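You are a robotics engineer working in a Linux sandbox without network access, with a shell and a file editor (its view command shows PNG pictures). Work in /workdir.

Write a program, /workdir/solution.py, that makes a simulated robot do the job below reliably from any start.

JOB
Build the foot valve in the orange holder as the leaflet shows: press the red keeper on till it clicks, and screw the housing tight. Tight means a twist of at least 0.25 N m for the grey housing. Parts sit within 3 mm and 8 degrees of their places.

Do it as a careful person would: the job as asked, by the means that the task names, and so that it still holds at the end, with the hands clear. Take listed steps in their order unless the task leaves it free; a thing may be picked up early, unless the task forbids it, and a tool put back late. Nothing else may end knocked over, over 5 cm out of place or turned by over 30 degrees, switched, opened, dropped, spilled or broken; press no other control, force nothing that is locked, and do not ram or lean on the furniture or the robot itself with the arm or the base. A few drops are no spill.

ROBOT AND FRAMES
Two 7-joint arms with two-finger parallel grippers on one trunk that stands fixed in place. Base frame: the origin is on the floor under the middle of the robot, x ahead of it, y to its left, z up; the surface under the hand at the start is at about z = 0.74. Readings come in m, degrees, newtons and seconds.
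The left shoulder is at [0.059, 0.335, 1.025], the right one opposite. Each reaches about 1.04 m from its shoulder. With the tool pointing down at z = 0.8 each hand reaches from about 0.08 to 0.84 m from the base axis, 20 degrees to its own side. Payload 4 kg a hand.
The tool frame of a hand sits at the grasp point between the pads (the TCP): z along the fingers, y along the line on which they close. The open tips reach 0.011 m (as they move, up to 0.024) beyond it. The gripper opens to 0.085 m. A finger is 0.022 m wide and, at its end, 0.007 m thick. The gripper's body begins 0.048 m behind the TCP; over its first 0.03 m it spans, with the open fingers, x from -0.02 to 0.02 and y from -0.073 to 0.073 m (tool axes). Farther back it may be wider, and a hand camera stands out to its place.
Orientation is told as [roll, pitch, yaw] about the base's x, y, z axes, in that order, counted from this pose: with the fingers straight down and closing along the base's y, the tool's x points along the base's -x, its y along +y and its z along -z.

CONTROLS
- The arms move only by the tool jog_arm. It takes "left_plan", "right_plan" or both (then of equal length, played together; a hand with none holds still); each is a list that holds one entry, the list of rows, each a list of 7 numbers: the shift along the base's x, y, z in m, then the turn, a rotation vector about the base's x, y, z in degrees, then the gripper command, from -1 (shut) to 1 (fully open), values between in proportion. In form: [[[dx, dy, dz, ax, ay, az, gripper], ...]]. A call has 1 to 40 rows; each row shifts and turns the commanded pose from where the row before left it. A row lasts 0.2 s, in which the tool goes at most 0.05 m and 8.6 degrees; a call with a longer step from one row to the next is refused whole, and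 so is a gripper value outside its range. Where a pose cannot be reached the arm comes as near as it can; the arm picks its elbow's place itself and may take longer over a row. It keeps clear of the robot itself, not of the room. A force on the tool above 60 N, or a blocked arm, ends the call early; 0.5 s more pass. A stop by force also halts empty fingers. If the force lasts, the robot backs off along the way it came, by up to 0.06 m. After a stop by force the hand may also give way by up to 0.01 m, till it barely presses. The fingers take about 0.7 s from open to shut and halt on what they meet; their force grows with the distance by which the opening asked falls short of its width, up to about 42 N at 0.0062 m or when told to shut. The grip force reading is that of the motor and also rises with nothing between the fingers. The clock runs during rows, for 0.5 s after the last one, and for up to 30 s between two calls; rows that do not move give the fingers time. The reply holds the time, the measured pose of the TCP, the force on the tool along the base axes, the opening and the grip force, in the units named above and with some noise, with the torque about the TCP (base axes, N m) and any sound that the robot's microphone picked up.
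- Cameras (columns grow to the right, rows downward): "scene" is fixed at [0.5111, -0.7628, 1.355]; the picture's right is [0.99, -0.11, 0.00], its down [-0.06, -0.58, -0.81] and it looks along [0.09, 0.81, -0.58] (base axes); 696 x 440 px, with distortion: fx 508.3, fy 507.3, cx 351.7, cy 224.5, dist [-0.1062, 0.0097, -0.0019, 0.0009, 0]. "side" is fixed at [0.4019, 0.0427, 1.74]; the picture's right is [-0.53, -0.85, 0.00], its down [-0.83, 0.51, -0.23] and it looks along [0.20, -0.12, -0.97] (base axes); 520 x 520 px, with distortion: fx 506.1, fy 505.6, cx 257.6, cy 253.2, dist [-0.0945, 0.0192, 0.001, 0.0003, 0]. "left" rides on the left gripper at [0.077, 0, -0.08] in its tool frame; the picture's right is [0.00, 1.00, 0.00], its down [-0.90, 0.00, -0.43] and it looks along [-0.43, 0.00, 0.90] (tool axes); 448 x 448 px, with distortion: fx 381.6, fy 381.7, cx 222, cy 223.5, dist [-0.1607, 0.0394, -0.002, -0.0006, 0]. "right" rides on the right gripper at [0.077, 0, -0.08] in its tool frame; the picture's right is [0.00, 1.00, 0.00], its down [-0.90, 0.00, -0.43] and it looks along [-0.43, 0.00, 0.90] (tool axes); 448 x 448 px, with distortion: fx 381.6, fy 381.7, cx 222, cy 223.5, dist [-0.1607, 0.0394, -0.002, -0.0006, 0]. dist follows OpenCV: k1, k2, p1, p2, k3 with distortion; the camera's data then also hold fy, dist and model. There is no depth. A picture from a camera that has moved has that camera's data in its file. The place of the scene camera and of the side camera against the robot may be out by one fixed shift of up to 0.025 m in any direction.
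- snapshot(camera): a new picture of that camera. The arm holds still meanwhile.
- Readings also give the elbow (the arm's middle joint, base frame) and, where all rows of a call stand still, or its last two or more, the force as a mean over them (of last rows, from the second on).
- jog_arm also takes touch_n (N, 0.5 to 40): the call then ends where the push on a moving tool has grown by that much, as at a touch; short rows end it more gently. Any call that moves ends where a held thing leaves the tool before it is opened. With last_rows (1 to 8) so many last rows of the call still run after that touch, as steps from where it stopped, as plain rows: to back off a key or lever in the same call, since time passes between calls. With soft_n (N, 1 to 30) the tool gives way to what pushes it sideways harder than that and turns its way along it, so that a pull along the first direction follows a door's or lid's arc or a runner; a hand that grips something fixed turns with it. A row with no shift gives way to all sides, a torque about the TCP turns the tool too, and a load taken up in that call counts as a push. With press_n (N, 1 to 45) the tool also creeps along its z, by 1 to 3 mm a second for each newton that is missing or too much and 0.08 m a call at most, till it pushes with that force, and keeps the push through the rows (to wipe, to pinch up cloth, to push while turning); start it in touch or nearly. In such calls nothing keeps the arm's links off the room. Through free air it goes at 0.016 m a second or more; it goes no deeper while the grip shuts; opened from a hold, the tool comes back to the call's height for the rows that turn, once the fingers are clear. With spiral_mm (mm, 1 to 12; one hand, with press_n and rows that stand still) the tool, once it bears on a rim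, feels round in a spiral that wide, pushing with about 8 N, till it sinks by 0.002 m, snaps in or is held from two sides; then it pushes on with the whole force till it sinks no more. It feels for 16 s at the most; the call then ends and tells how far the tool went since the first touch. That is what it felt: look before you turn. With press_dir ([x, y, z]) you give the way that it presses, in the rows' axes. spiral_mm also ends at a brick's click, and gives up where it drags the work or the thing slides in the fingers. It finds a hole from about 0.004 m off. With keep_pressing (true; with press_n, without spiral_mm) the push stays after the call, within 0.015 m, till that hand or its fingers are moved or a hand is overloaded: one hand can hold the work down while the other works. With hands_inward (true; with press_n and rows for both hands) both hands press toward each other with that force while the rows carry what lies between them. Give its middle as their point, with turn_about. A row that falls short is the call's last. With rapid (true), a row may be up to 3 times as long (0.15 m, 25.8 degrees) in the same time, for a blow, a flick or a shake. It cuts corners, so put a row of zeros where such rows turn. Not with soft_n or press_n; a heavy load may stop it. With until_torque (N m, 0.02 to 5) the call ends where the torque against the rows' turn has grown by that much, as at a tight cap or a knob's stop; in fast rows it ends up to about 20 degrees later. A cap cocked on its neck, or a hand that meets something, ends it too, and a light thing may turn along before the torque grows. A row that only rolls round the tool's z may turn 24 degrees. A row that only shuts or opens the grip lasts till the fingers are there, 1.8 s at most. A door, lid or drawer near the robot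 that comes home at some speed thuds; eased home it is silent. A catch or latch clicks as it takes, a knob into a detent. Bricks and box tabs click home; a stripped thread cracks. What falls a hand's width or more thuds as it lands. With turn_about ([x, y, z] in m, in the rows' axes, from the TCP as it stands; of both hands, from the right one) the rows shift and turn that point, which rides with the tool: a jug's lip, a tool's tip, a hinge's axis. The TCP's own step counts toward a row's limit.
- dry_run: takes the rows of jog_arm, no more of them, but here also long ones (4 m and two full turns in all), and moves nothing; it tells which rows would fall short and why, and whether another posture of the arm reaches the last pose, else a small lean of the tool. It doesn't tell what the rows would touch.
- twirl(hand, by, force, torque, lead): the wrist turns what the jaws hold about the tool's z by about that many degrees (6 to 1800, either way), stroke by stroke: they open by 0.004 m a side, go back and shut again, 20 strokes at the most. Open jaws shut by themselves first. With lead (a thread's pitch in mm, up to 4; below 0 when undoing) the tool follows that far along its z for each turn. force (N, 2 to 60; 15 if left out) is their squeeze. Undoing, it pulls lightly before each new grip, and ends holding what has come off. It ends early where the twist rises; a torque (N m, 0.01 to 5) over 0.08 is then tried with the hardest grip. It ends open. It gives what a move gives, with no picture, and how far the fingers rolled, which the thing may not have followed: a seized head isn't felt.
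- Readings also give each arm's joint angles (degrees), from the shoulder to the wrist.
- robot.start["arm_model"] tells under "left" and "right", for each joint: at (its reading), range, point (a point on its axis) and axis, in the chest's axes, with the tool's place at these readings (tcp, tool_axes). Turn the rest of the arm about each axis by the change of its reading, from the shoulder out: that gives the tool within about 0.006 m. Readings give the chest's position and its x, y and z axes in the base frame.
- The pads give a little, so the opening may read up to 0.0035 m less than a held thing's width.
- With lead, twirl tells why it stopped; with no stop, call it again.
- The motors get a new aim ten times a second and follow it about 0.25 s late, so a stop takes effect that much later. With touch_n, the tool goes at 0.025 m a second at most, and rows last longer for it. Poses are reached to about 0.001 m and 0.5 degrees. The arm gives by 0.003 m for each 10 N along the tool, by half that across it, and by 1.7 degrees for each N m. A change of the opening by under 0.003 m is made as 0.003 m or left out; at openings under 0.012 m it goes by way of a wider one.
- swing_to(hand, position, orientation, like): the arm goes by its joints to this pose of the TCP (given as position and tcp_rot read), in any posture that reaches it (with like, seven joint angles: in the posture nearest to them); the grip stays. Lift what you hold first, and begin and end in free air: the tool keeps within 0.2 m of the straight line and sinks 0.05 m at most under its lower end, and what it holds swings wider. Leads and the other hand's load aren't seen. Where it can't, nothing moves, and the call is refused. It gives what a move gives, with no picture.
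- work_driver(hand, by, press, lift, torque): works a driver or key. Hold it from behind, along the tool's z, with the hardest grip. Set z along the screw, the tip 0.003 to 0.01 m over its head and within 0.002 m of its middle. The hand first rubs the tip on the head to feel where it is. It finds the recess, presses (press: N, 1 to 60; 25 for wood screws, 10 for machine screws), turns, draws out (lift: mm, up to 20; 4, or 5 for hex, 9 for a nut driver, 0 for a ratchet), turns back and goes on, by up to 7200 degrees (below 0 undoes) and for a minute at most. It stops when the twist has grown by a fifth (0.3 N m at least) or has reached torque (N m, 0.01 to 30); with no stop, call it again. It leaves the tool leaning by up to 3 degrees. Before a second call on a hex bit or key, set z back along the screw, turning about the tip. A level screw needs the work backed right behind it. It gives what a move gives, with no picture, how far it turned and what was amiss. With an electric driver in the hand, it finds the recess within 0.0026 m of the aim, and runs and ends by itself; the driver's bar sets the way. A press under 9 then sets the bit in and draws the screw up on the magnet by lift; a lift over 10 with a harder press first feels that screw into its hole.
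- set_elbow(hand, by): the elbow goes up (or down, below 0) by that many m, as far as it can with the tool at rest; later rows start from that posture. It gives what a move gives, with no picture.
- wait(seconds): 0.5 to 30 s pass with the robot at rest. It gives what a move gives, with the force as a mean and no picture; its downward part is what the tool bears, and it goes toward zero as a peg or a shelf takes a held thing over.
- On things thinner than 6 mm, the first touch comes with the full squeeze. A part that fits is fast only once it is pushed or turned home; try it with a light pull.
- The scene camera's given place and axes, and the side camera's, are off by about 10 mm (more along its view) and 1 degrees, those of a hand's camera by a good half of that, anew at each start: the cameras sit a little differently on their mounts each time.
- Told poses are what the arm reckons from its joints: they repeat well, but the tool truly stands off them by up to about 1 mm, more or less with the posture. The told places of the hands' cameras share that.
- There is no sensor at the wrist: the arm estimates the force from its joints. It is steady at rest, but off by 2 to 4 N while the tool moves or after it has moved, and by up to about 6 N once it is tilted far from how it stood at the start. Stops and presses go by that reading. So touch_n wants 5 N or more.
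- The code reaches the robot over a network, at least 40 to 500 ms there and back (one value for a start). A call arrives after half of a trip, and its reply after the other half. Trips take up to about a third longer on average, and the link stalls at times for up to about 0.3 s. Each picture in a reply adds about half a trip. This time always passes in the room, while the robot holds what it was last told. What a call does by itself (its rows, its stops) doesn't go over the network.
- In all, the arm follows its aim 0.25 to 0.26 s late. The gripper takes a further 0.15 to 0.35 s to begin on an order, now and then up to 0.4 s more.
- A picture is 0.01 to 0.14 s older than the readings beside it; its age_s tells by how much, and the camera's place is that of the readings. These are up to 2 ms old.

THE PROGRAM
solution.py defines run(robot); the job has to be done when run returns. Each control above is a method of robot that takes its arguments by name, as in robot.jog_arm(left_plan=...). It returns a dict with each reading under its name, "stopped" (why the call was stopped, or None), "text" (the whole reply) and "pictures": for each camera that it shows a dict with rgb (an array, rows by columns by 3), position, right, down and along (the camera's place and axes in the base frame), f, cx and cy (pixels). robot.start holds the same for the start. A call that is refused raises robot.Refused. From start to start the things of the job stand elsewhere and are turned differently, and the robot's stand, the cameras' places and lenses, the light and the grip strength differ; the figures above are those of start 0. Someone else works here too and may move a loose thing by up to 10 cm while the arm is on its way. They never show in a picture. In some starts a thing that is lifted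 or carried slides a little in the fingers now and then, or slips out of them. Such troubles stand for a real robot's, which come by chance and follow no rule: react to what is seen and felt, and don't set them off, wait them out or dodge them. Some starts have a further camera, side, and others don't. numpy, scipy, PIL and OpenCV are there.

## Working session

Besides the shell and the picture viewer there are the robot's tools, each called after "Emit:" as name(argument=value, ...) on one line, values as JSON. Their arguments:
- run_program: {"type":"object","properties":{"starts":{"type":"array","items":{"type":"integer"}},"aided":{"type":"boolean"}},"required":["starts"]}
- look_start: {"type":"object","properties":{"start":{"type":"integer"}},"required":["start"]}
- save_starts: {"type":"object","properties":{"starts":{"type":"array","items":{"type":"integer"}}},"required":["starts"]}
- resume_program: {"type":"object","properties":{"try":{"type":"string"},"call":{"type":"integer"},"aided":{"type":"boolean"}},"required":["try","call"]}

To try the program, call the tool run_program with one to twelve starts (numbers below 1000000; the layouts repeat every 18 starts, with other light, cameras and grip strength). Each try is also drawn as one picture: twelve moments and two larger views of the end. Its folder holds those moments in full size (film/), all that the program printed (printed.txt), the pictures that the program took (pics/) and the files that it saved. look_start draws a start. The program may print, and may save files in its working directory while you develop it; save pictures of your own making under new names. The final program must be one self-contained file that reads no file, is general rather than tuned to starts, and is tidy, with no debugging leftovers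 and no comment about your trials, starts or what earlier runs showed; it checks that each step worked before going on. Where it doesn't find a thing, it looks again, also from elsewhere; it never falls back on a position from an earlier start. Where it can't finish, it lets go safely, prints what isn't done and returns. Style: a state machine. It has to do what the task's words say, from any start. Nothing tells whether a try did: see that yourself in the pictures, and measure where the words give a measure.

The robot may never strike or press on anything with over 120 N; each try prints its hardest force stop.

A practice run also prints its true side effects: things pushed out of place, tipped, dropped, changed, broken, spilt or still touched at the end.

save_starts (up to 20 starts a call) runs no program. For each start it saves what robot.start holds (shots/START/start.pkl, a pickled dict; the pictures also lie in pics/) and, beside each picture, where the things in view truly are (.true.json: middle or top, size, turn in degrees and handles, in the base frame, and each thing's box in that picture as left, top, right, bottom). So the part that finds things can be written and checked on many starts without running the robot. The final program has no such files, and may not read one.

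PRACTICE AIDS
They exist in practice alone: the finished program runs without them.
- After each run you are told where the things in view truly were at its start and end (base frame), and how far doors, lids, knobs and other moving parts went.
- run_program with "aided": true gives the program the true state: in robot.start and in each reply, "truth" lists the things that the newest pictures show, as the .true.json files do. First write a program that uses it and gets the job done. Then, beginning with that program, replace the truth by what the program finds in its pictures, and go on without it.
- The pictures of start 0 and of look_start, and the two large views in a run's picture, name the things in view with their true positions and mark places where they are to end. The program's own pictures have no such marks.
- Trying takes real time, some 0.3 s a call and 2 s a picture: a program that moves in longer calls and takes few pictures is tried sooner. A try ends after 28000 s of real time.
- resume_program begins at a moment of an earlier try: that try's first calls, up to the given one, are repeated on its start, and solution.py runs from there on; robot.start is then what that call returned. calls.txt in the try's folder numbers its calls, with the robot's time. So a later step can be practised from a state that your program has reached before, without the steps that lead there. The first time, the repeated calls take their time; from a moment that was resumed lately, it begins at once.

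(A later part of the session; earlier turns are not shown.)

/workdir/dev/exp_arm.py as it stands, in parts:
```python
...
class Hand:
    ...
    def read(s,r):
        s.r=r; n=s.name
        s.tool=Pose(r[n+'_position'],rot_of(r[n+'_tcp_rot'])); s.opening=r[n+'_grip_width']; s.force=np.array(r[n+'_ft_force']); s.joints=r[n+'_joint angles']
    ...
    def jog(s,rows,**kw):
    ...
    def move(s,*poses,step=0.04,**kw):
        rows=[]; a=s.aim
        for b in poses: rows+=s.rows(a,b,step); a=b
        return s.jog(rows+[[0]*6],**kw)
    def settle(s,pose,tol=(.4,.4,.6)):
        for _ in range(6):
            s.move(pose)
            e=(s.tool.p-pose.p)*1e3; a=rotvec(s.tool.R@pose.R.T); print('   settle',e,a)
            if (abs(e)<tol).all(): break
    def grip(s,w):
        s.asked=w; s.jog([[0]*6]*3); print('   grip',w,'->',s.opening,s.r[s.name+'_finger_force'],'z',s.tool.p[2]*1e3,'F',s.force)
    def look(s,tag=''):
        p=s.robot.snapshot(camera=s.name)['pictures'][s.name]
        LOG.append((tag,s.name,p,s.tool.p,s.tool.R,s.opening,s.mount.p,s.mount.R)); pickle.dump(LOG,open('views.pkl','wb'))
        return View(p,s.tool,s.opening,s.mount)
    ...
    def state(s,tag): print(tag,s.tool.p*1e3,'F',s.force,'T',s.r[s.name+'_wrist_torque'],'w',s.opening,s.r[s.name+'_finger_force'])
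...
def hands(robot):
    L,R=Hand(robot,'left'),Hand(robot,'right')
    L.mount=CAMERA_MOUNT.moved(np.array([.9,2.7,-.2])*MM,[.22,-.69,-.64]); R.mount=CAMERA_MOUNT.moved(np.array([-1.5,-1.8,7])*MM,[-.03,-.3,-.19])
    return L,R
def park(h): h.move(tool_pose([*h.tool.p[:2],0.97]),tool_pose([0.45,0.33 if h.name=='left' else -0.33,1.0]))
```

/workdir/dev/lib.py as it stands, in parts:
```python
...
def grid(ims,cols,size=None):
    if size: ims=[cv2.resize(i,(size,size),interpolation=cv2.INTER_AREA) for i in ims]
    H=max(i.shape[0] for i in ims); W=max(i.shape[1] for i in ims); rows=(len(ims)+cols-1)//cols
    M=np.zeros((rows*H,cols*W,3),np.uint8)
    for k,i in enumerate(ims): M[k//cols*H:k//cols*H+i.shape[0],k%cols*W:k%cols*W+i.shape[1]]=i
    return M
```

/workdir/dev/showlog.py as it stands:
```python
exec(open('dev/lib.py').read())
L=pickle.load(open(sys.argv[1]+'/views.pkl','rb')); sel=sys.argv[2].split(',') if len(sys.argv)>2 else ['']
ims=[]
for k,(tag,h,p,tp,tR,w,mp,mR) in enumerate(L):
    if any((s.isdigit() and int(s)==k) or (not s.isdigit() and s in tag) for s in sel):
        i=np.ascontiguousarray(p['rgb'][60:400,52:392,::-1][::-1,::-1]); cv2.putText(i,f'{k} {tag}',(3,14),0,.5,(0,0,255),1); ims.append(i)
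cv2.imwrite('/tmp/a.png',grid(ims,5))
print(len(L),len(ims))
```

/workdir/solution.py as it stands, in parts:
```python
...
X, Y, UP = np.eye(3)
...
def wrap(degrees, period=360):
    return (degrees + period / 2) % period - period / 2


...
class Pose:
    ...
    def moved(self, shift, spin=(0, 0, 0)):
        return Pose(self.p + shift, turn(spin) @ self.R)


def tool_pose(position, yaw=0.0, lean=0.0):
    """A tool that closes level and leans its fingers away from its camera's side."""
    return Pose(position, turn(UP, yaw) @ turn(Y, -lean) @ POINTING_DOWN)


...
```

```bash
cd /workdir; head -20 runs/009_start3/printed.txt; python3 dev/showlog.py runs/009_start3
```

```text
   settle [0.1 0.3 0.1] [-0.1  0.2  0.1]
   grip 0.0 -> 0.0485 32.7 z 774.0 F [ 0.5  0.4 -1.2]
up [696.8 288.1 776. ] F [-0.6  0.9 -1.8] T [-0.23, -0.31, 0.03] w 0.0479 32.1
   TRUE black o-ring [0.698, 0.288, 0.761] -92.0 0 [0.759, 0.763]
   TRUE short bobbin strip [0.696, 0.251, 0.751] -92.0 0 [0.74, 0.762]
up [697.1 288.2 779. ] F [ 0.4  1.1 -1.4] T [-0.34, -0.13, -0.2] w 0.0485 32.9
   TRUE black o-ring [0.698, 0.288, 0.761] -92.0 0 [0.76, 0.763]
   TRUE short bobbin strip [0.696, 0.251, 0.751] -92.0 0 [0.74, 0.762]
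   >> stopped in row 4 (left hand): the held thing left the tool; the commanded pose is now the measured one {}
up [698.3 288.9 785.8] F [-1.2  1.9  0.6] T [-0.36, -0.36, 0.03] w 0.0065 31.6
   TRUE black o-ring [0.699, 0.307, 0.756] -82.0 29 [0.742, 0.771]
   TRUE short bobbin strip [0.698, 0.241, 0.751] -90.0 0 [0.74, 0.762]
up [698.5 289.3 788. ] F [-1.9  1.2  0.3] T [-0.3, -0.54, 0.08] w 0.0065 32.1
   TRUE black o-ring [0.699, 0.308, 0.758] -82.0 30 [0.744, 0.773]
   TRUE short bobbin strip [0.698, 0.241, 0.751] -90.0 0 [0.74, 0.762]
   grip 0.06 -> 0.0604 0.0 z 787.9000000000001 F [-1.9  1.2  0.2]
   settle [0.2 0.2 0.1] [ 0.2 -0.  -0.1]
   grip 0.0 -> 0.0461 32.7 z 774.0 F [-0.6  0.2 -0.6]
up [697.2 288.2 776.3] F [ 0.   0.3 -3.5] T [-0.18, -0.14, -0.08] w 0.0461 32.8
   TRUE black o-ring [0.698, 0.308, 0.757] -80.0 30 [0.742, 0.772]
12 12
```

View /tmp/a.png

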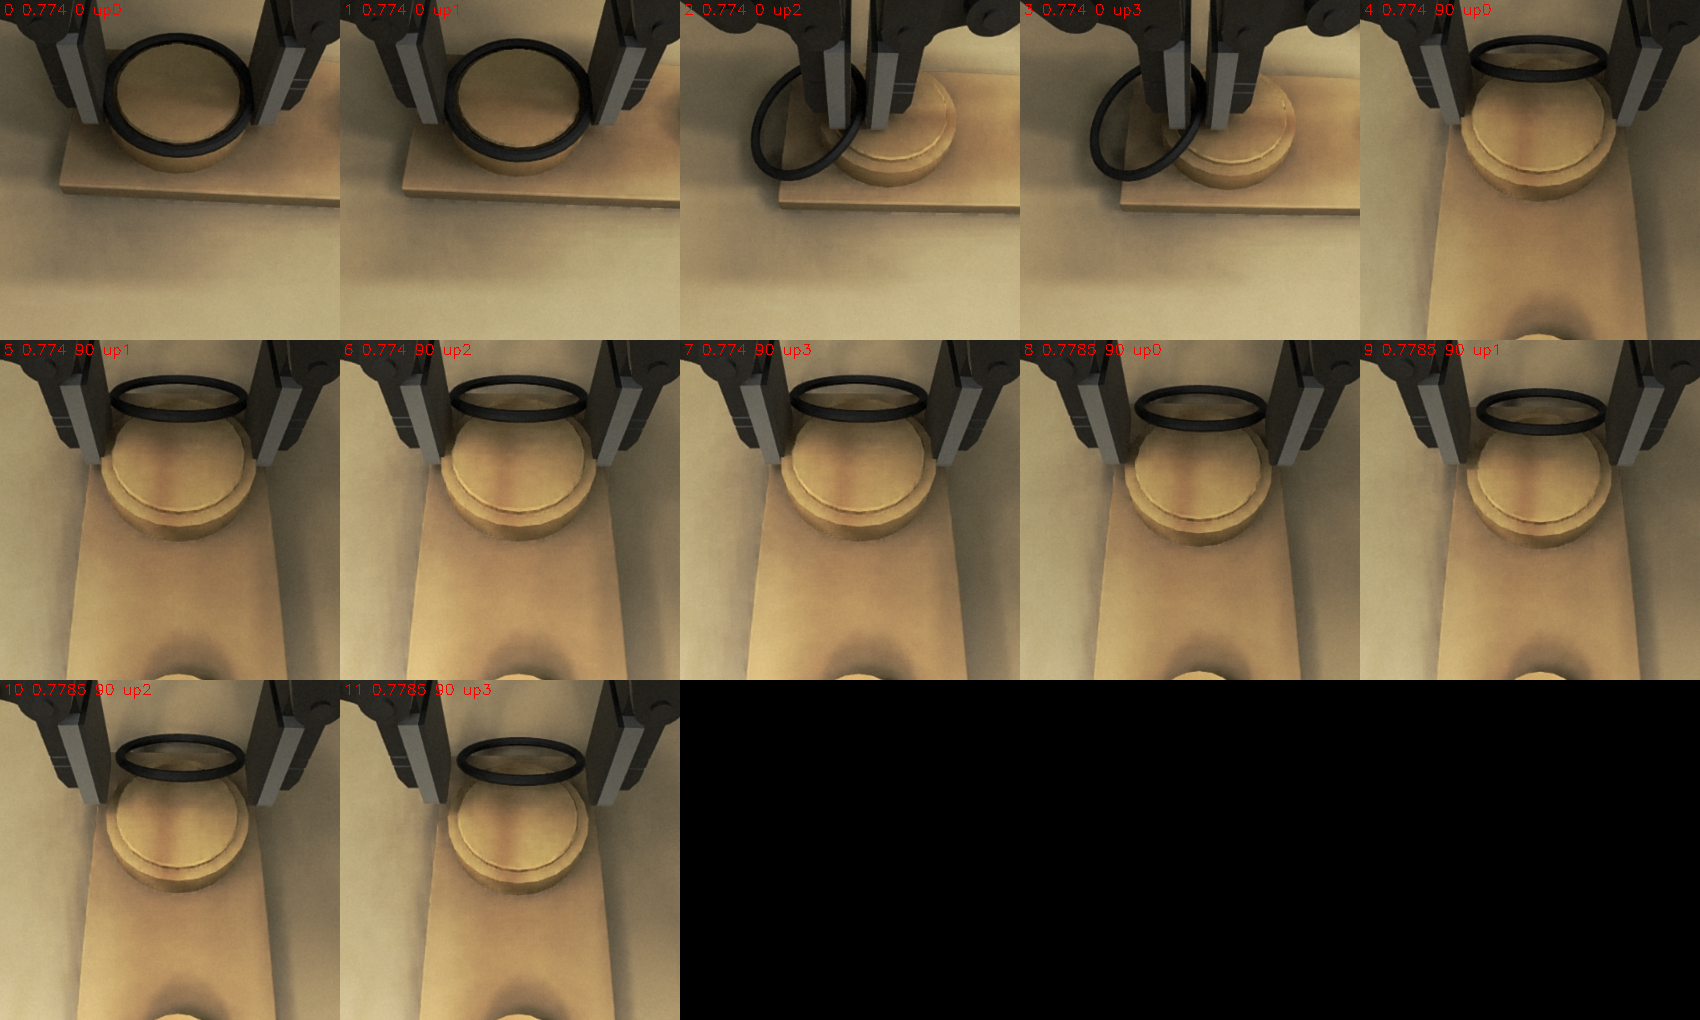

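```bash
cd /workdir; cat > /tmp/v.py <<'E'
exec(open('dev/lib.py').read())
L=pickle.load(open('runs/009_start3/views.pkl','rb'))[:2]+pickle.load(open('runs/007_start3/views.pkl','rb'))[5:7]
ims=[]
for k in range(4):
    tag,h,p,tp,tR,w,mp,mR=L[k]
    i=np.ascontiguousarray(p['rgb'][215:385,125:325,::-1][::-1,::-1]); i=cv2.resize(i,None,fx=4.5,fy=4.5,interpolation=cv2.INTER_CUBIC); i=(255*(i/255.)**.55).astype(np.uint8); cv2.putText(i,f'{k} {tag} w{w}',(3,14),0,.5,(0,0,255),1); ims.append(i)
cv2.imwrite('/tmp/a.png',grid(ims,2))
E
python3 /tmp/v.py
```

```text
(no output)
```

View /tmp/a.png

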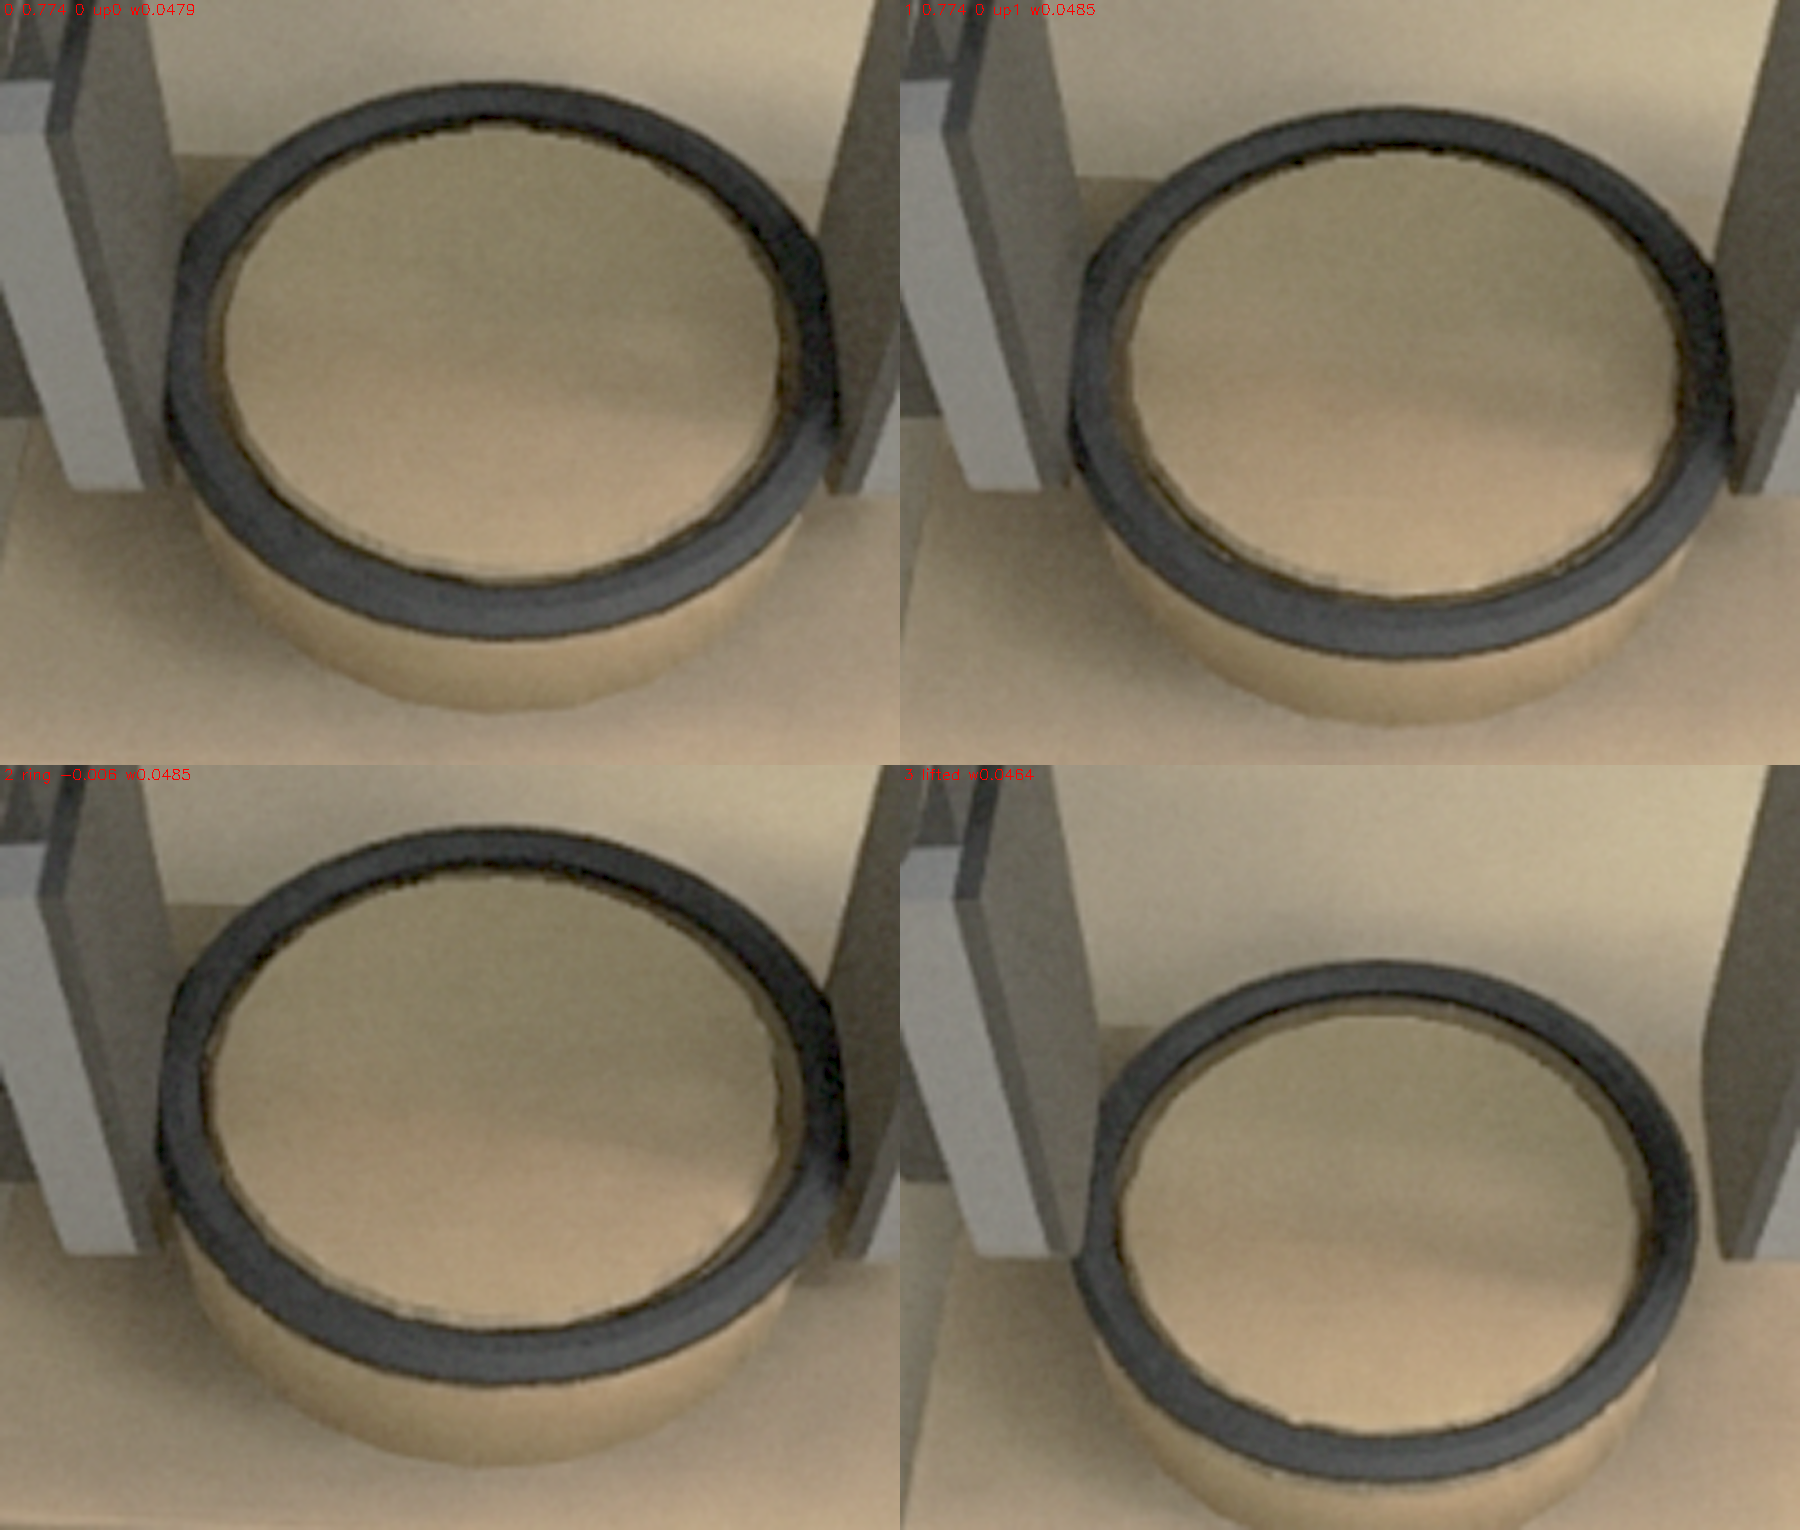

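```bash
cd /workdir; cat > dev/e5.py <<'E'
def where(robot,name):
    for cam in ('left','scene'):
        for t in robot.snapshot(camera=cam).get('truth',[]):
            if name in t['name']: return t
def run(robot):
    L,R=hands(robot); park(R); L.asked=.06
    for yaw,tipz,ask in ((90,-.004,.046),(45,-.004,.046),(0,-.004,.046),(20,-.004,.049)):
        t=where(robot,'o-ring'); P=np.array(t['centre']); print('ring',t['centre'],t['size'],t['yaw'],t['tilt'])
        if t['tilt']>3: break
        L.move(tool_pose([*L.aim.p[:2],.9],yaw),tool_pose([*P[:2],.9],yaw),tool_pose([*P[:2],.80],yaw))
        L.settle(tool_pose([*P[:2],.759+tipz+.021],yaw),(.6,.6,.6)); L.grip(ask)
        L.move(L.aim.moved(UP*.003),step=.001); L.state('up'); L.look(f'{yaw} up'); print('   ',where(robot,'o-ring')['foot_top_z'],where(robot,'short')['foot_top_z'])
        L.move(L.aim.moved(-UP*.003),step=.001)
        L.grip(.06)
E
cat dev/p[0-3]*.py dev/exp_arm.py dev/e5.py > solution.py
```

```text
(no output)
```

Emit:
run_program(starts=[3,0,1,2], aided=true)

```text
start 3: the program ran to its end; ended at 53 s after 47 calls; force stops 0; side effects: none; picture: runs/010_start3/film.png
truly, at the start (base frame, m): blue strainer middle [0.586, 0.196, 0.769], turned -28.0 degrees; stemmed seat middle [0.503, -0.214, 0.764], turned 127.0 degrees; rubber disc middle [0.694, 0.212, 0.761], turned -93.0 degrees; brass flange middle [0.65, -0.085, 0.764], turned -127.0 degrees; steel spring middle [0.615, -0.278, 0.747], turned 53.0 degrees; black o-ring middle [0.698, 0.287, 0.761], turned -93.0 degrees; red keeper middle [0.584, -0.173, 0.764], turned -127.0 degrees; grey housing middle [0.442, -0.075, 0.766], turned -173.0 degrees; long bobbin strip middle [0.617, -0.129,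 0.751], turned -127.0 degrees; short bobbin strip middle [0.696, 0.25, 0.751], turned -93.0 degrees; foot valve leaflet middle [0.86, 0.003, 0.873], turned -92.0 degrees
truly, at the end (base frame, m): blue strainer middle [0.586, 0.196, 0.769], turned -28.0 degrees; stemmed seat middle [0.503, -0.214, 0.764], turned 127.0 degrees; rubber disc middle [0.695, 0.211, 0.761], turned -93.0 degrees; brass flange middle [0.65, -0.085, 0.764], turned -127.0 degrees; steel spring middle [0.615, -0.278, 0.747], turned 53.0 degrees; black o-ring middle [0.7, 0.286, 0.761], turned -96.0 degrees; red keeper middle [0.584, -0.173, 0.764], turned -127.0 degrees; grey housing middle [0.442, -0.075, 0.766], turned -173.0 degrees; short bobbin strip middle [0.697, 0.248, 0.751], turned -93.0 degrees; foot valve leaflet middle [0.86, 0.003, 0.873], turned -92.0 degrees; clipboard middle [0.878, 0.58, 0.749], turned -84.0 degrees; long bobbin strip middle [0.617, -0.129, 0.751], turned -127.0 degrees
ring [0.698, 0.287, 0.761] [0.048, 0.048, 0.004] -93.0 0
   settle [-0.6  0.1  0.4] [-0.1 -0.1 -0.2]
   grip 0.046 -> 0.0488 6.4 z 776.3 F [-2.1 -0.2 -1.7]
up [697.6 287.1 779.6] F [ 1.1  1.3 -1.5] T [-0.33, -0.08, -0.06] w 0.0485 4.6
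    [0.759, 0.763] [0.74, 0.762]
   grip 0.06 -> 0.0604 0.2 z 778.9000000000001 F [ 0.8  1.4 -0.2]
ring [0.698, 0.287, 0.761] [0.048, 0.048, 0.004] -92.0 0
   settle [ 0.4 -0.1 -1.1] [0.21 0.07 0.4 ]
   settle [ 0.   0.3 -0.6] [ 0.14 -0.   -0.2 ]
   settle [ 0.3  0.2 -0.6] [ 0.14 -0.   -0.1 ]
   settle [ 0.2  0.2 -0.7] [ 0.14 -0.   -0.1 ]
   settle [ 0.2  0.2 -0.6] [ 0.14 -0.   -0.1 ]
   settle [ 0.2  0.2 -0.6] [ 0.14 -0.   -0.1 ]
   grip 0.046 -> 0.05 9.1 z 775.4 F [ 1.8 -0.5  0.3]
up [698.4 286.5 779.4] F [0.6 0.4 0.8] T [-0.07, 0.02, -0.12] w 0.0491 6.9
    [0.759, 0.763] [0.74, 0.762]
   grip 0.06 -> 0.0604 0.0 z 779.1 F [ 0.3  0.4 -1.3]
ring [0.698, 0.286, 0.761] [0.048, 0.048, 0.004] -92.0 0
   settle [-0.3  0.1 -0.3] [-0.1 -0.1  0.1]
   grip 0.046 -> 0.0488 6.0 z 775.5999999999999 F [ 1.3  2.1 -1.2]
   >> stopped in row 5 (left hand): the held thing left the tool; the commanded pose is now the measured one {}
up [697.6 286.1 778.9] F [ 0.6  1.  -1.9] T [-0.33, -0.02, 0.02] w 0.0476 3.0
    [0.76, 0.763] [0.74, 0.762]
   grip 0.06 -> 0.06 0.1 z 775.9000000000001 F [-0.7  0.1 -0.7]
ring [0.698, 0.286, 0.761] [0.048, 0.048, 0.004] -91.0 0
   settle [ 0.2 -0.3 -0.7] [-0.03  0.09  0.  ]
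   settle [ 0.2 -0.2 -0.4] [-0.03  0.09  0.  ]
   grip 0.049 -> 0.0496 1.7 z 775.6999999999999 F [ 0.7  2.6 -0.3]
up [698.  285.6 779.1] F [-0.8  0.2 -0.5] T [-0.17, -0.27, 0.0] w 0.0491 0.0
    [0.759, 0.762] [0.74, 0.762]
   grip 0.06 -> 0.06 0.0 z 775.5 F [0.2 0.5 1. ]

start 0: the program ran to its end; ended at 53 s after 46 calls; force stops 0; side effects: none; picture: runs/010_start0/film.png
truly, at the start (base frame, m): blue strainer middle [0.503, -0.02, 0.769], turned 80.0 degrees; stemmed seat middle [0.798, -0.114, 0.764], turned 73.0 degrees; rubber disc middle [0.592, 0.197, 0.761], turned -88.0 degrees; brass flange middle [0.718, 0.003, 0.764], turned -89.0 degrees; steel spring middle [0.613, -0.216, 0.747], turned -152.0 degrees; black o-ring middle [0.59, 0.271, 0.761], turned -88.0 degrees; red keeper middle [0.719, -0.107, 0.764], turned -89.0 degrees; grey housing middle [0.758, -0.338, 0.766], turned 47.0 degrees; short bobbin strip middle [0.591, 0.234, 0.751], turned -88.0 degrees; long bobbin strip middle [0.719, -0.052, 0.751], turned -89.0 degrees
truly, at the end (base frame, m): blue strainer middle [0.503, -0.02, 0.769], turned 80.0 degrees; stemmed seat middle [0.798, -0.114, 0.764], turned 73.0 degrees; rubber disc middle [0.593, 0.195, 0.761], turned -89.0 degrees; brass flange middle [0.718, 0.003, 0.764], turned -89.0 degrees; steel spring middle [0.613, -0.216, 0.747], turned -152.0 degrees; black o-ring middle [0.592, 0.271, 0.761], turned -89.0 degrees; red keeper middle [0.719, -0.107, 0.764], turned -89.0 degrees; grey housing middle [0.758, -0.338, 0.766], turned 47.0 degrees; short bobbin strip middle [0.592, 0.233, 0.751], turned -89.0 degrees; long bobbin strip middle [0.719, -0.052, 0.751], turned -89.0 degrees
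ring [0.59, 0.271, 0.761] [0.048, 0.048, 0.004] -88.0 0
   settle [ 0.3 -0.1  0. ] [ 0.   0.  -0.2]
   grip 0.046 -> 0.0483 11.3 z 776.1 F [-0.5 -0.5 -1.1]
up [590.1 271.  779.3] F [-0.2 -0.3 -1.6] T [0.12, 0.02, -0.05] w 0.0481 9.5
    [0.76, 0.763] [0.74, 0.762]
   grip 0.06 -> 0.0599 0.0 z 776.6999999999999 F [-0.8 -0.3 -0.9]
ring [0.59, 0.271, 0.761] [0.048, 0.048, 0.004] -88.0 0
   settle [-0.4 -0.3  0. ] [ 0.   -0.14  0.3 ]
   grip 0.046 -> 0.05 19.4 z 776.2 F [-1.6 -1.2 -0.1]
up [589.6 270.7 779.3] F [-1.7 -0.9  1.4] T [0.12, -0.25, -0.02] w 0.0497 13.8
    [0.759, 0.763] [0.74, 0.762]
   grip 0.06 -> 0.0599 0.0 z 779.2 F [-1.9 -0.7  0.8]
ring [0.59, 0.271, 0.761] [0.048, 0.048, 0.004] -89.0 0
   settle [-0.4  0.6  0.1] [-0.1  0.3  0. ]
   grip 0.046 -> 0.0483 7.2 z 775.9000000000001 F [-1.4 -0.3  1.2]
   >> stopped in row 5 (left hand): the held thing left the tool; the commanded pose is now the measured one {}
up [590.1 271.  779. ] F [-1.7 -0.6  1.2] T [0.17, -0.3, 0.06] w 0.0475 4.4
    [0.759, 0.763] [0.74, 0.762]
   grip 0.06 -> 0.0599 0.1 z 778.3 F [-2.1 -1.   1.1]
ring [0.591, 0.271, 0.761] [0.048, 0.048, 0.004] -89.0 0
   settle [-0.2  0.2 -0.6] [-0.09 -0.03  0.  ]
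   settle [-0.3  0.  -0.6] [-0.06 -0.13 -0.  ]
   settle [-0.3  0.  -0.6] [-0.06 -0.13 -0.  ]
   settle [-0.3  0.  -0.6] [-0.06 -0.13 -0.  ]
   settle [-0.3  0.  -0.6] [-0.06 -0.13 -0.  ]
   settle [-0.3  0.  -0.6] [-0.06 -0.13 -0.  ]
   grip 0.049 -> 0.0497 2.5 z 775.4 F [-1.5 -0.7  0.6]
up [591.2 271.4 779. ] F [-1.1 -0.2 -0.2] T [0.11, -0.1, 0.04] w 0.0497 2.1
    [0.759, 0.763] [0.74, 0.762]
   grip 0.06 -> 0.0608 0.0 z 775.8000000000001 F [-0.3 -0.3 -0.2]

start 1: the program ran to its end; ended at 50 s after 43 calls; force stops 0; side effects: none; picture: runs/010_start1/film.png
truly, at the start (base frame, m): blue strainer middle [0.39, -0.079, 0.769], turned 180.0 degrees; stemmed seat middle [0.686, -0.154, 0.764], turned -43.0 degrees; rubber disc middle [0.549, 0.13, 0.761], turned -76.0 degrees; brass flange middle [0.608, -0.124, 0.764], turned -106.0 degrees; steel spring middle [0.457, -0.271, 0.747], turned 78.0 degrees; black o-ring middle [0.532, 0.203, 0.761], turned -76.0 degrees; red keeper middle [0.578, -0.23, 0.764], turned -106.0 degrees; grey housing middle [0.41, -0.375, 0.766], turned -41.0 degrees; short bobbin strip middle [0.541, 0.166, 0.751], turned -76.0 degrees; long bobbin strip middle [0.593, -0.177, 0.751], turned -106.0 degrees
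truly, at the end (base frame, m): blue strainer middle [0.39, -0.079, 0.769], turned 180.0 degrees; stemmed seat middle [0.686, -0.154, 0.764], turned -43.0 degrees; rubber disc middle [0.55, 0.13, 0.761], turned -77.0 degrees; brass flange middle [0.608, -0.124, 0.764], turned -106.0 degrees; steel spring middle [0.457, -0.271, 0.747], turned 78.0 degrees; black o-ring middle [0.533, 0.203, 0.761], turned -75.0 degrees; red keeper middle [0.578, -0.23, 0.764], turned -106.0 degrees; grey housing middle [0.41, -0.375, 0.766], turned -41.0 degrees; short bobbin strip middle [0.541, 0.166, 0.751], turned -77.0 degrees; long bobbin strip middle [0.593, -0.177, 0.751], turned -106.0 degrees; foot valve leaflet middle [0.83, -0.041, 0.873], turned -92.0 degrees; clipboard middle [0.828, 0.48, 0.749], turned -84.0 degrees
ring [0.532, 0.203, 0.761] [0.048, 0.048, 0.004] -76.0 0
   settle [-0.3 -0.4 -0.2] [0.  0.  0.1]
   grip 0.046 -> 0.05 8.1 z 775.9000000000001 F [ 0.7 -2.4  0.9]
up [532.7 202.8 779.4] F [ 1.1 -3.4  0.7] T [0.51, 0.25, -0.09] w 0.0496 7.9
    [0.76, 0.763] [0.74, 0.762]
   grip 0.06 -> 0.0604 0.0 z 778.5 F [ 1.6 -2.9  2.1]
ring [0.533, 0.203, 0.761] [0.048, 0.048, 0.004] -77.0 0
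   settle [-0.7  0.2  0. ] [-0.14  0.   -0.1 ]
   settle [-0.6  0.2  0. ] [-0.14  0.   -0.1 ]
   settle [ 0.5  0.2 -0.1] [-0.14  0.   -0.1 ]
   grip 0.046 -> 0.0484 4.1 z 775.8000000000001 F [-1.2 -0.4  2.2]
up [533.3 203.2 778.8] F [-0.3 -1.6  1.1] T [0.26, 0.04, -0.03] w 0.048 3.1
    [0.759, 0.764] [0.74, 0.762]
   grip 0.06 -> 0.06 0.1 z 775.5 F [ 0.  -2.   2.4]
ring [0.533, 0.203, 0.761] [0.048, 0.048, 0.004] -76.0 0
   settle [ 0.1 -0.3 -0.5] [0.  0.1 0. ]
   grip 0.046 -> 0.05 8.4 z 775.5999999999999 F [1.2 0.7 2.2]
up [533.2 202.8 779.2] F [0.4 0.9 0.5] T [-0.14, 0.15, -0.16] w 0.0496 7.3
    [0.759, 0.763] [0.74, 0.762]
   grip 0.06 -> 0.0604 0.1 z 778.1 F [0.2 0.7 1.4]
ring [0.533, 0.203, 0.761] [0.048, 0.048, 0.004] -76.0 0
   settle [-0.1  0.2 -0.1] [ 0.07 -0.19 -0.2 ]
   grip 0.049 -> 0.0492 0.1 z 775.9000000000001 F [ 0.9 -1.2  2.2]
up [532.8 203.1 778.5] F [ 0.9 -1.6  0.5] T [0.37, 0.13, 0.03] w 0.0492 0.0
    [0.759, 0.762] [0.74, 0.762]
   grip 0.06 -> 0.0604 0.0 z 775.3 F [ 0.8 -1.5  1.2]

start 2: the program ran to its end; ended at 55 s after 46 calls; force stops 0; side effects: none; picture: runs/010_start2/film.png
truly, at the start (base frame, m): blue strainer middle [0.667, 0.15, 0.769], turned 146.0 degrees; stemmed seat middle [0.346, -0.003, 0.764], turned -121.0 degrees; rubber disc middle [0.493, 0.186, 0.761], turned -108.0 degrees; brass flange middle [0.634, -0.049, 0.764], turned -64.0 degrees; steel spring middle [0.545, -0.06, 0.747], turned -175.0 degrees; black o-ring middle [0.517, 0.257, 0.761], turned -108.0 degrees; red keeper middle [0.683, -0.148, 0.764], turned -64.0 degrees; grey housing middle [0.491, -0.212, 0.766], turned 118.0 degrees; short bobbin strip middle [0.505, 0.222, 0.751], turned -108.0 degrees; long bobbin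 strip middle [0.659, -0.099, 0.751], turned -64.0 degrees
truly, at the end (base frame, m): blue strainer middle [0.667, 0.15, 0.769], turned 146.0 degrees; stemmed seat middle [0.346, -0.003, 0.764], turned -121.0 degrees; rubber disc middle [0.493, 0.186, 0.761], turned -109.0 degrees; brass flange middle [0.634, -0.049, 0.764], turned -64.0 degrees; steel spring middle [0.545, -0.06, 0.747], turned -175.0 degrees; black o-ring middle [0.517, 0.258, 0.761], turned -108.0 degrees; red keeper middle [0.683, -0.148, 0.764], turned -64.0 degrees; grey housing middle [0.491, -0.212, 0.766], turned 118.0 degrees; short bobbin strip middle [0.505, 0.222, 0.751], turned -109.0 degrees; long bobbin strip middle [0.659, -0.099, 0.751], turned -64.0 degrees; foot valve leaflet middle [0.871, 0.01, 0.873], turned -100.0 degrees
ring [0.517, 0.257, 0.761] [0.048, 0.048, 0.004] -108.0 0
   settle [ 0.2 -0.3 -0.5] [ 0.   0.1 -0.1]
   grip 0.046 -> 0.0497 9.4 z 776.0 F [1.1 1.1 0.9]
up [517.  256.8 778.9] F [0.8 1.  0.5] T [-0.25, -0.02, -0.06] w 0.0499 8.4
    [0.759, 0.763] [0.74, 0.762]
   grip 0.06 -> 0.0605 0.1 z 778.5999999999999 F [0.6 0.7 0.7]
ring [0.517, 0.257, 0.761] [0.048, 0.048, 0.004] -109.0 0
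   settle [ 0.3  0.4 -1.1] [0.  0.  0.3]
   settle [ 0.3  0.4 -1. ] [-0.07 -0.07  0.3 ]
   settle [ 0.3  0.4 -1. ] [-0.07 -0.07  0.3 ]
   settle [0.3 0.2 0.1] [-0.07 -0.07  0.3 ]
   grip 0.046 -> 0.0487 7.0 z 776.1 F [-0.6  0.4  0.2]
   >> stopped in row 5 (left hand): the held thing left the tool; the commanded pose is now the measured one {}
up [517.1 257.2 779.5] F [-0.1  0.2 -0.4] T [-0.14, -0.07, 0.0] w 0.0485 6.2
    [0.76, 0.764] [0.74, 0.762]
   grip 0.06 -> 0.0605 0.0 z 776.5 F [ 0.2 -0.3  0.3]
ring [0.517, 0.257, 0.761] [0.048, 0.048, 0.004] -108.0 0
   settle [-0.9  0.  -1.4] [0.1 0.  0. ]
   settle [ 0.2  0.2 -0.5] [ 0.1 -0.1  0.1]
   grip 0.046 -> 0.0497 9.5 z 775.5 F [0.3 2.5 0.4]
up [517.3 257.4 779. ] F [-0.3  1.4  0.3] T [-0.15, -0.11, -0.11] w 0.0492 7.6
    [0.759, 0.763] [0.74, 0.762]
   grip 0.06 -> 0.0605 0.2 z 778.4 F [0.1 1.5 0.1]
ring [0.517, 0.258, 0.761] [0.048, 0.048, 0.004] -108.0 0
   settle [-0.1  0.2 -0.6] [-0.13  0.06  0.  ]
   settle [ 0.1  0.2 -0.3] [-0.09 -0.03  0.  ]
   grip 0.049 -> 0.0497 0.5 z 775.6999999999999 F [0.1 1.2 0. ]
up [517.1 258.1 778.7] F [ 0.6  1.3 -0.8] T [-0.25, -0.01, -0.01] w 0.0497 0.8
    [0.762, 0.766] [0.74, 0.762]
   grip 0.06 -> 0.0605 0.0 z 775.3 F [0.8 0.8 0.2]
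```

```bash
cd /workdir; cat > dev/e5.py <<'E'
def where(robot,*names):
    T=robot.snapshot(camera='left').get('truth',[])
    return [next((t for t in T if name in t['name']),None) for name in names]
def run(robot):
    L,R=hands(robot); park(R); L.asked=.056
    import builtins; P=np.array(next(t for t in robot.start['truth'] if 'o-ring' in t['name'])['centre'])
    L.move(tool_pose([*L.aim.p[:2],.9]),tool_pose([*P[:2],.9]),tool_pose([*P[:2],.80]))
    for dyaw,dx,tipz,ask in ((0,0,-.007,.0485),(0,0,-.007,.048),(0,0,-.007,.0475),(0,0,-.007,.047),(15,0,-.007,.0495),(15,0,-.007,.049),(0,.008,-.007,.046),(0,.014,-.007,.044),(0,0,-.009,0)):
        t,=where(robot,'o-ring'); P=np.array(t['centre']); yaw=wrap(t['yaw'],30)+dyaw+30
        if t['tilt']>3: break
        g=tool_pose([*P[:2],.759+tipz+.021],yaw); g=g.moved(g.R[:,0]*dx)
        L.move(g); L.asked=ask; L.jog([[0]*6]*4)
        out=f'dyaw {dyaw} dx {dx} ask {ask}: w {L.opening} f {L.r["left_finger_force"]}'
        z=L.tool.p[2]
        for k in range(2):
            L.move(L.aim.moved(UP*.002),step=.002); a,b=where(robot,'o-ring','short')
            out+=f' | +{(L.tool.p[2]-z)*1e3:.1f} w {L.opening} f {L.r["left_finger_force"]} {a["foot_top_z"]} y{a["yaw"]} s{b["foot_top_z"][1]}'
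        print(out)
        L.move(g,step=.002); L.asked=.056; L.jog([[0]*6]*3)
E
cat dev/p[0-3]*.py dev/exp_arm.py dev/e5.py > solution.py
```

```text
(no output)
```

Emit:
run_program(starts=[0,2], aided=true)

```text
start 0: the program ran to its end; ended at 86 s after 83 calls; force stops 0; side effects: none; picture: runs/011_start0/film.png
truly, at the start (base frame, m): blue strainer middle [0.503, -0.02, 0.769], turned 80.0 degrees; stemmed seat middle [0.798, -0.114, 0.764], turned 73.0 degrees; rubber disc middle [0.592, 0.197, 0.761], turned -88.0 degrees; brass flange middle [0.718, 0.003, 0.764], turned -89.0 degrees; steel spring middle [0.613, -0.216, 0.747], turned -152.0 degrees; black o-ring middle [0.59, 0.271, 0.761], turned -88.0 degrees; red keeper middle [0.719, -0.107, 0.764], turned -89.0 degrees; grey housing middle [0.758, -0.338, 0.766], turned 47.0 degrees; short bobbin strip middle [0.591, 0.234, 0.751], turned -88.0 degrees; long bobbin strip middle [0.719, -0.052, 0.751], turned -89.0 degrees
truly, at the end (base frame, m): blue strainer middle [0.503, -0.02, 0.769], turned 80.0 degrees; stemmed seat middle [0.798, -0.114, 0.764], turned 73.0 degrees; rubber disc middle [0.593, 0.196, 0.761], turned -88.0 degrees; brass flange middle [0.718, 0.003, 0.764], turned -89.0 degrees; steel spring middle [0.613, -0.216, 0.747], turned -152.0 degrees; black o-ring middle [0.59, 0.271, 0.761], turned -88.0 degrees; red keeper middle [0.719, -0.107, 0.764], turned -89.0 degrees; grey housing middle [0.758, -0.338, 0.766], turned 47.0 degrees; short bobbin strip middle [0.592, 0.234, 0.751], turned -88.0 degrees; long bobbin strip middle [0.719, -0.052, 0.751], turned -89.0 degrees
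dyaw 0 dx 0 ask 0.0485: w 0.0483 f 0.1 | +2.4 w 0.0483 f 0.1 [0.759, 0.762] y-88.0 s0.762 | +4.2 w 0.0483 f 0.1 [0.759, 0.762] y-88.0 s0.762
dyaw 0 dx 0 ask 0.048: w 0.0483 f 0.1 | +2.3 w 0.0483 f 0.0 [0.759, 0.762] y-88.0 s0.762 | +4.4 w 0.0483 f 0.1 [0.759, 0.762] y-88.0 s0.762
dyaw 0 dx 0 ask 0.0475: w 0.0481 f 2.6 | +2.4 w 0.0475 f 0.9 [0.76, 0.763] y-88.0 s0.762 | +4.4 w 0.0481 f 1.5 [0.759, 0.763] y-88.0 s0.762
dyaw 0 dx 0 ask 0.047: w 0.0481 f 3.8 | +2.5 w 0.0481 f 2.5 [0.759, 0.763] y-88.0 s0.762 | +4.3 w 0.0481 f 2.8 [0.759, 0.763] y-88.0 s0.762
dyaw 15 dx 0 ask 0.0495: w 0.05 f 0.1 | +2.6 w 0.05 f 0.1 [0.759, 0.762] y-88.0 s0.762 | +4.5 w 0.05 f 0.0 [0.759, 0.762] y-88.0 s0.762
dyaw 15 dx 0 ask 0.049: w 0.05 f 2.4 | +2.5 w 0.05 f 1.8 [0.758, 0.766] y-88.0 s0.762 | +3.7 w 0.0497 f 1.4 [0.758, 0.766] y-88.0 s0.762
   >> stopped in row 3 (left hand): the held thing left the tool; the commanded pose is now the measured one {}
   >> stopped in row 3 (left hand): the held thing left the tool; the commanded pose is now the measured one {}
dyaw 0 dx 0.008 ask 0.046: w 0.0481 f 10.2 | +1.5 w 0.0548 f 1.5 [0.759, 0.762] y-88.0 s0.762 | +3.8 w 0.0481 f 7.0 [0.759, 0.763] y-88.0 s0.762
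dyaw 0 dx 0.014 ask 0.044: w 0.0481 f 19.8 | +2.4 w 0.0475 f 17.7 [0.76, 0.763] y-88.0 s0.762 | +4.4 w 0.0464 f 14.9 [0.759, 0.763] y-88.0 s0.762
dyaw 0 dx 0 ask 0: w 0.0481 f 41.1 | +1.7 w 0.0475 f 41.9 [0.759, 0.763] y-88.0 s0.762 | +3.9 w 0.0475 f 41.6 [0.76, 0.763] y-88.0 s0.762

start 2: the program ran to its end; ended at 85 s after 83 calls; force stops 0; side effects: none; picture: runs/011_start2/film.png
truly, at the start (base frame, m): blue strainer middle [0.667, 0.15, 0.769], turned 146.0 degrees; stemmed seat middle [0.346, -0.003, 0.764], turned -121.0 degrees; rubber disc middle [0.493, 0.186, 0.761], turned -108.0 degrees; brass flange middle [0.634, -0.049, 0.764], turned -64.0 degrees; steel spring middle [0.545, -0.06, 0.747], turned -175.0 degrees; black o-ring middle [0.517, 0.257, 0.761], turned -108.0 degrees; red keeper middle [0.683, -0.148, 0.764], turned -64.0 degrees; grey housing middle [0.491, -0.212, 0.766], turned 118.0 degrees; short bobbin strip middle [0.505, 0.222, 0.751], turned -108.0 degrees; long bobbin strip middle [0.659, -0.099, 0.751], turned -64.0 degrees
truly, at the end (base frame, m): blue strainer middle [0.667, 0.15, 0.769], turned 146.0 degrees; stemmed seat middle [0.346, -0.003, 0.764], turned -121.0 degrees; rubber disc middle [0.493, 0.187, 0.761], turned -108.0 degrees; brass flange middle [0.634, -0.049, 0.764], turned -64.0 degrees; steel spring middle [0.545, -0.06, 0.747], turned -175.0 degrees; black o-ring middle [0.518, 0.258, 0.761], turned -108.0 degrees; red keeper middle [0.683, -0.148, 0.764], turned -64.0 degrees; grey housing middle [0.491, -0.212, 0.766], turned 118.0 degrees; short bobbin strip middle [0.505, 0.222, 0.751], turned -108.0 degrees; long bobbin strip middle [0.659, -0.099, 0.751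], turned -64.0 degrees; foot valve leaflet middle [0.871, 0.01, 0.873], turned -100.0 degrees
dyaw 0 dx 0 ask 0.0485: w 0.0485 f 0.1 | +2.1 w 0.0485 f 0.0 [0.759, 0.762] y-108.0 s0.762 | +4.2 w 0.0485 f 0.1 [0.759, 0.762] y-108.0 s0.762
dyaw 0 dx 0 ask 0.048: w 0.0485 f 0.0 | +2.3 w 0.0485 f 0.1 [0.759, 0.762] y-108.0 s0.762 | +4.4 w 0.0485 f 0.0 [0.759, 0.762] y-108.0 s0.762
dyaw 0 dx 0 ask 0.0475: w 0.048 f 1.2 | +2.6 w 0.048 f 1.4 [0.759, 0.763] y-108.0 s0.762 | +4.5 w 0.0485 f 2.0 [0.76, 0.763] y-108.0 s0.762
dyaw 0 dx 0 ask 0.047: w 0.048 f 2.0 | +2.3 w 0.048 f 1.8 [0.759, 0.763] y-108.0 s0.762 | +3.4 w 0.048 f 2.2 [0.759, 0.763] y-108.0 s0.762
dyaw 15 dx 0 ask 0.0495: w 0.0499 f 0.1 | +2.4 w 0.0499 f 0.0 [0.759, 0.762] y-108.0 s0.762 | +4.5 w 0.0499 f 0.2 [0.759, 0.762] y-108.0 s0.762
dyaw 15 dx 0 ask 0.049: w 0.0499 f 1.5 | +1.1 w 0.0497 f 1.7 [0.759, 0.768] y-109.0 s0.762 | +3.7 w 0.0497 f 0.6 [0.759, 0.767] y-109.0 s0.762
   >> stopped in row 3 (left hand): the held thing left the tool; the commanded pose is now the measured one {}
dyaw 0 dx 0.008 ask 0.046: w 0.048 f 5.5 | +1.3 w 0.048 f 4.7 [0.76, 0.763] y-108.0 s0.762 | +3.8 w 0.0475 f 3.2 [0.759, 0.763] y-108.0 s0.762
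dyaw 0 dx 0.014 ask 0.044: w 0.048 f 9.8 | +2.2 w 0.0473 f 7.3 [0.759, 0.763] y-108.0 s0.762 | +4.4 w 0.0475 f 7.9 [0.759, 0.763] y-108.0 s0.762
dyaw 0 dx 0 ask 0: w 0.048 f 24.7 | +1.8 w 0.048 f 25.2 [0.76, 0.763] y-108.0 s0.762 | +3.7 w 0.0473 f 25.0 [0.759, 0.763] y-108.0 s0.762
```

```bash
cd /workdir; cat > dev/e5.py <<'E'
def where(robot,*names):
    T=robot.snapshot(camera='left').get('truth',[])
    return [next((t for t in T if name in t['name']),None) for name in names]
def run(robot):
    L,R=hands(robot); park(R); L.asked=.056
    P=np.array(next(t for t in robot.start['truth'] if 'o-ring' in t['name'])['centre'])
    L.move(tool_pose([*L.aim.p[:2],.9]),tool_pose([*P[:2],.9]),tool_pose([*P[:2],.80]))
    for dyaw,lean,roll,tipz,ask in ((0,0,0,-.007,.046),(15,0,0,-.007,.048),(15,0,0,-.007,.047),(15,0,0,-.007,.045),(15,0,0,-.007,0),(0,20,0,-.005,.046),(15,20,0,-.005,.048),(0,0,4,-.006,.046),(8,0,0,-.007,.047)):
        t,=where(robot,'o-ring'); P=np.array(t['centre']); yaw=wrap(t['yaw'],30)+dyaw+30
        if t['tilt']>3: break
        g=tool_pose([*P[:2],.761],yaw,lean); g=g.moved(0,g.R[:,0]*roll); g=g.moved(-g.axis*(.019+tipz))
        L.move(g); L.asked=ask; L.jog([[0]*6]*4)
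        out=f'dyaw {dyaw} lean {lean} roll {roll} ask {ask}: w {L.opening} f {L.r["left_finger_force"]}'
        for k in range(2):
            a,=where(robot,'o-ring'); L.jog([[0]*6]); out+=f' {a["foot_top_z"]} w {L.opening}'
        z=L.tool.p[2]
        for k in range(2):
            L.move(L.aim.moved(UP*.002),step=.002); a,b=where(robot,'o-ring','short')
            out+=f' | +{(L.tool.p[2]-z)*1e3:.1f} w {L.opening} f {L.r["left_finger_force"]} {a["foot_top_z"]} y{a["yaw"]} s{b["foot_top_z"][1]}'
        print(out)
        L.move(g,step=.002); L.asked=.056; L.jog([[0]*6]*3)
E
cat dev/p[0-3]*.py dev/exp_arm.py dev/e5.py > solution.py
```

```text
(no output)
```

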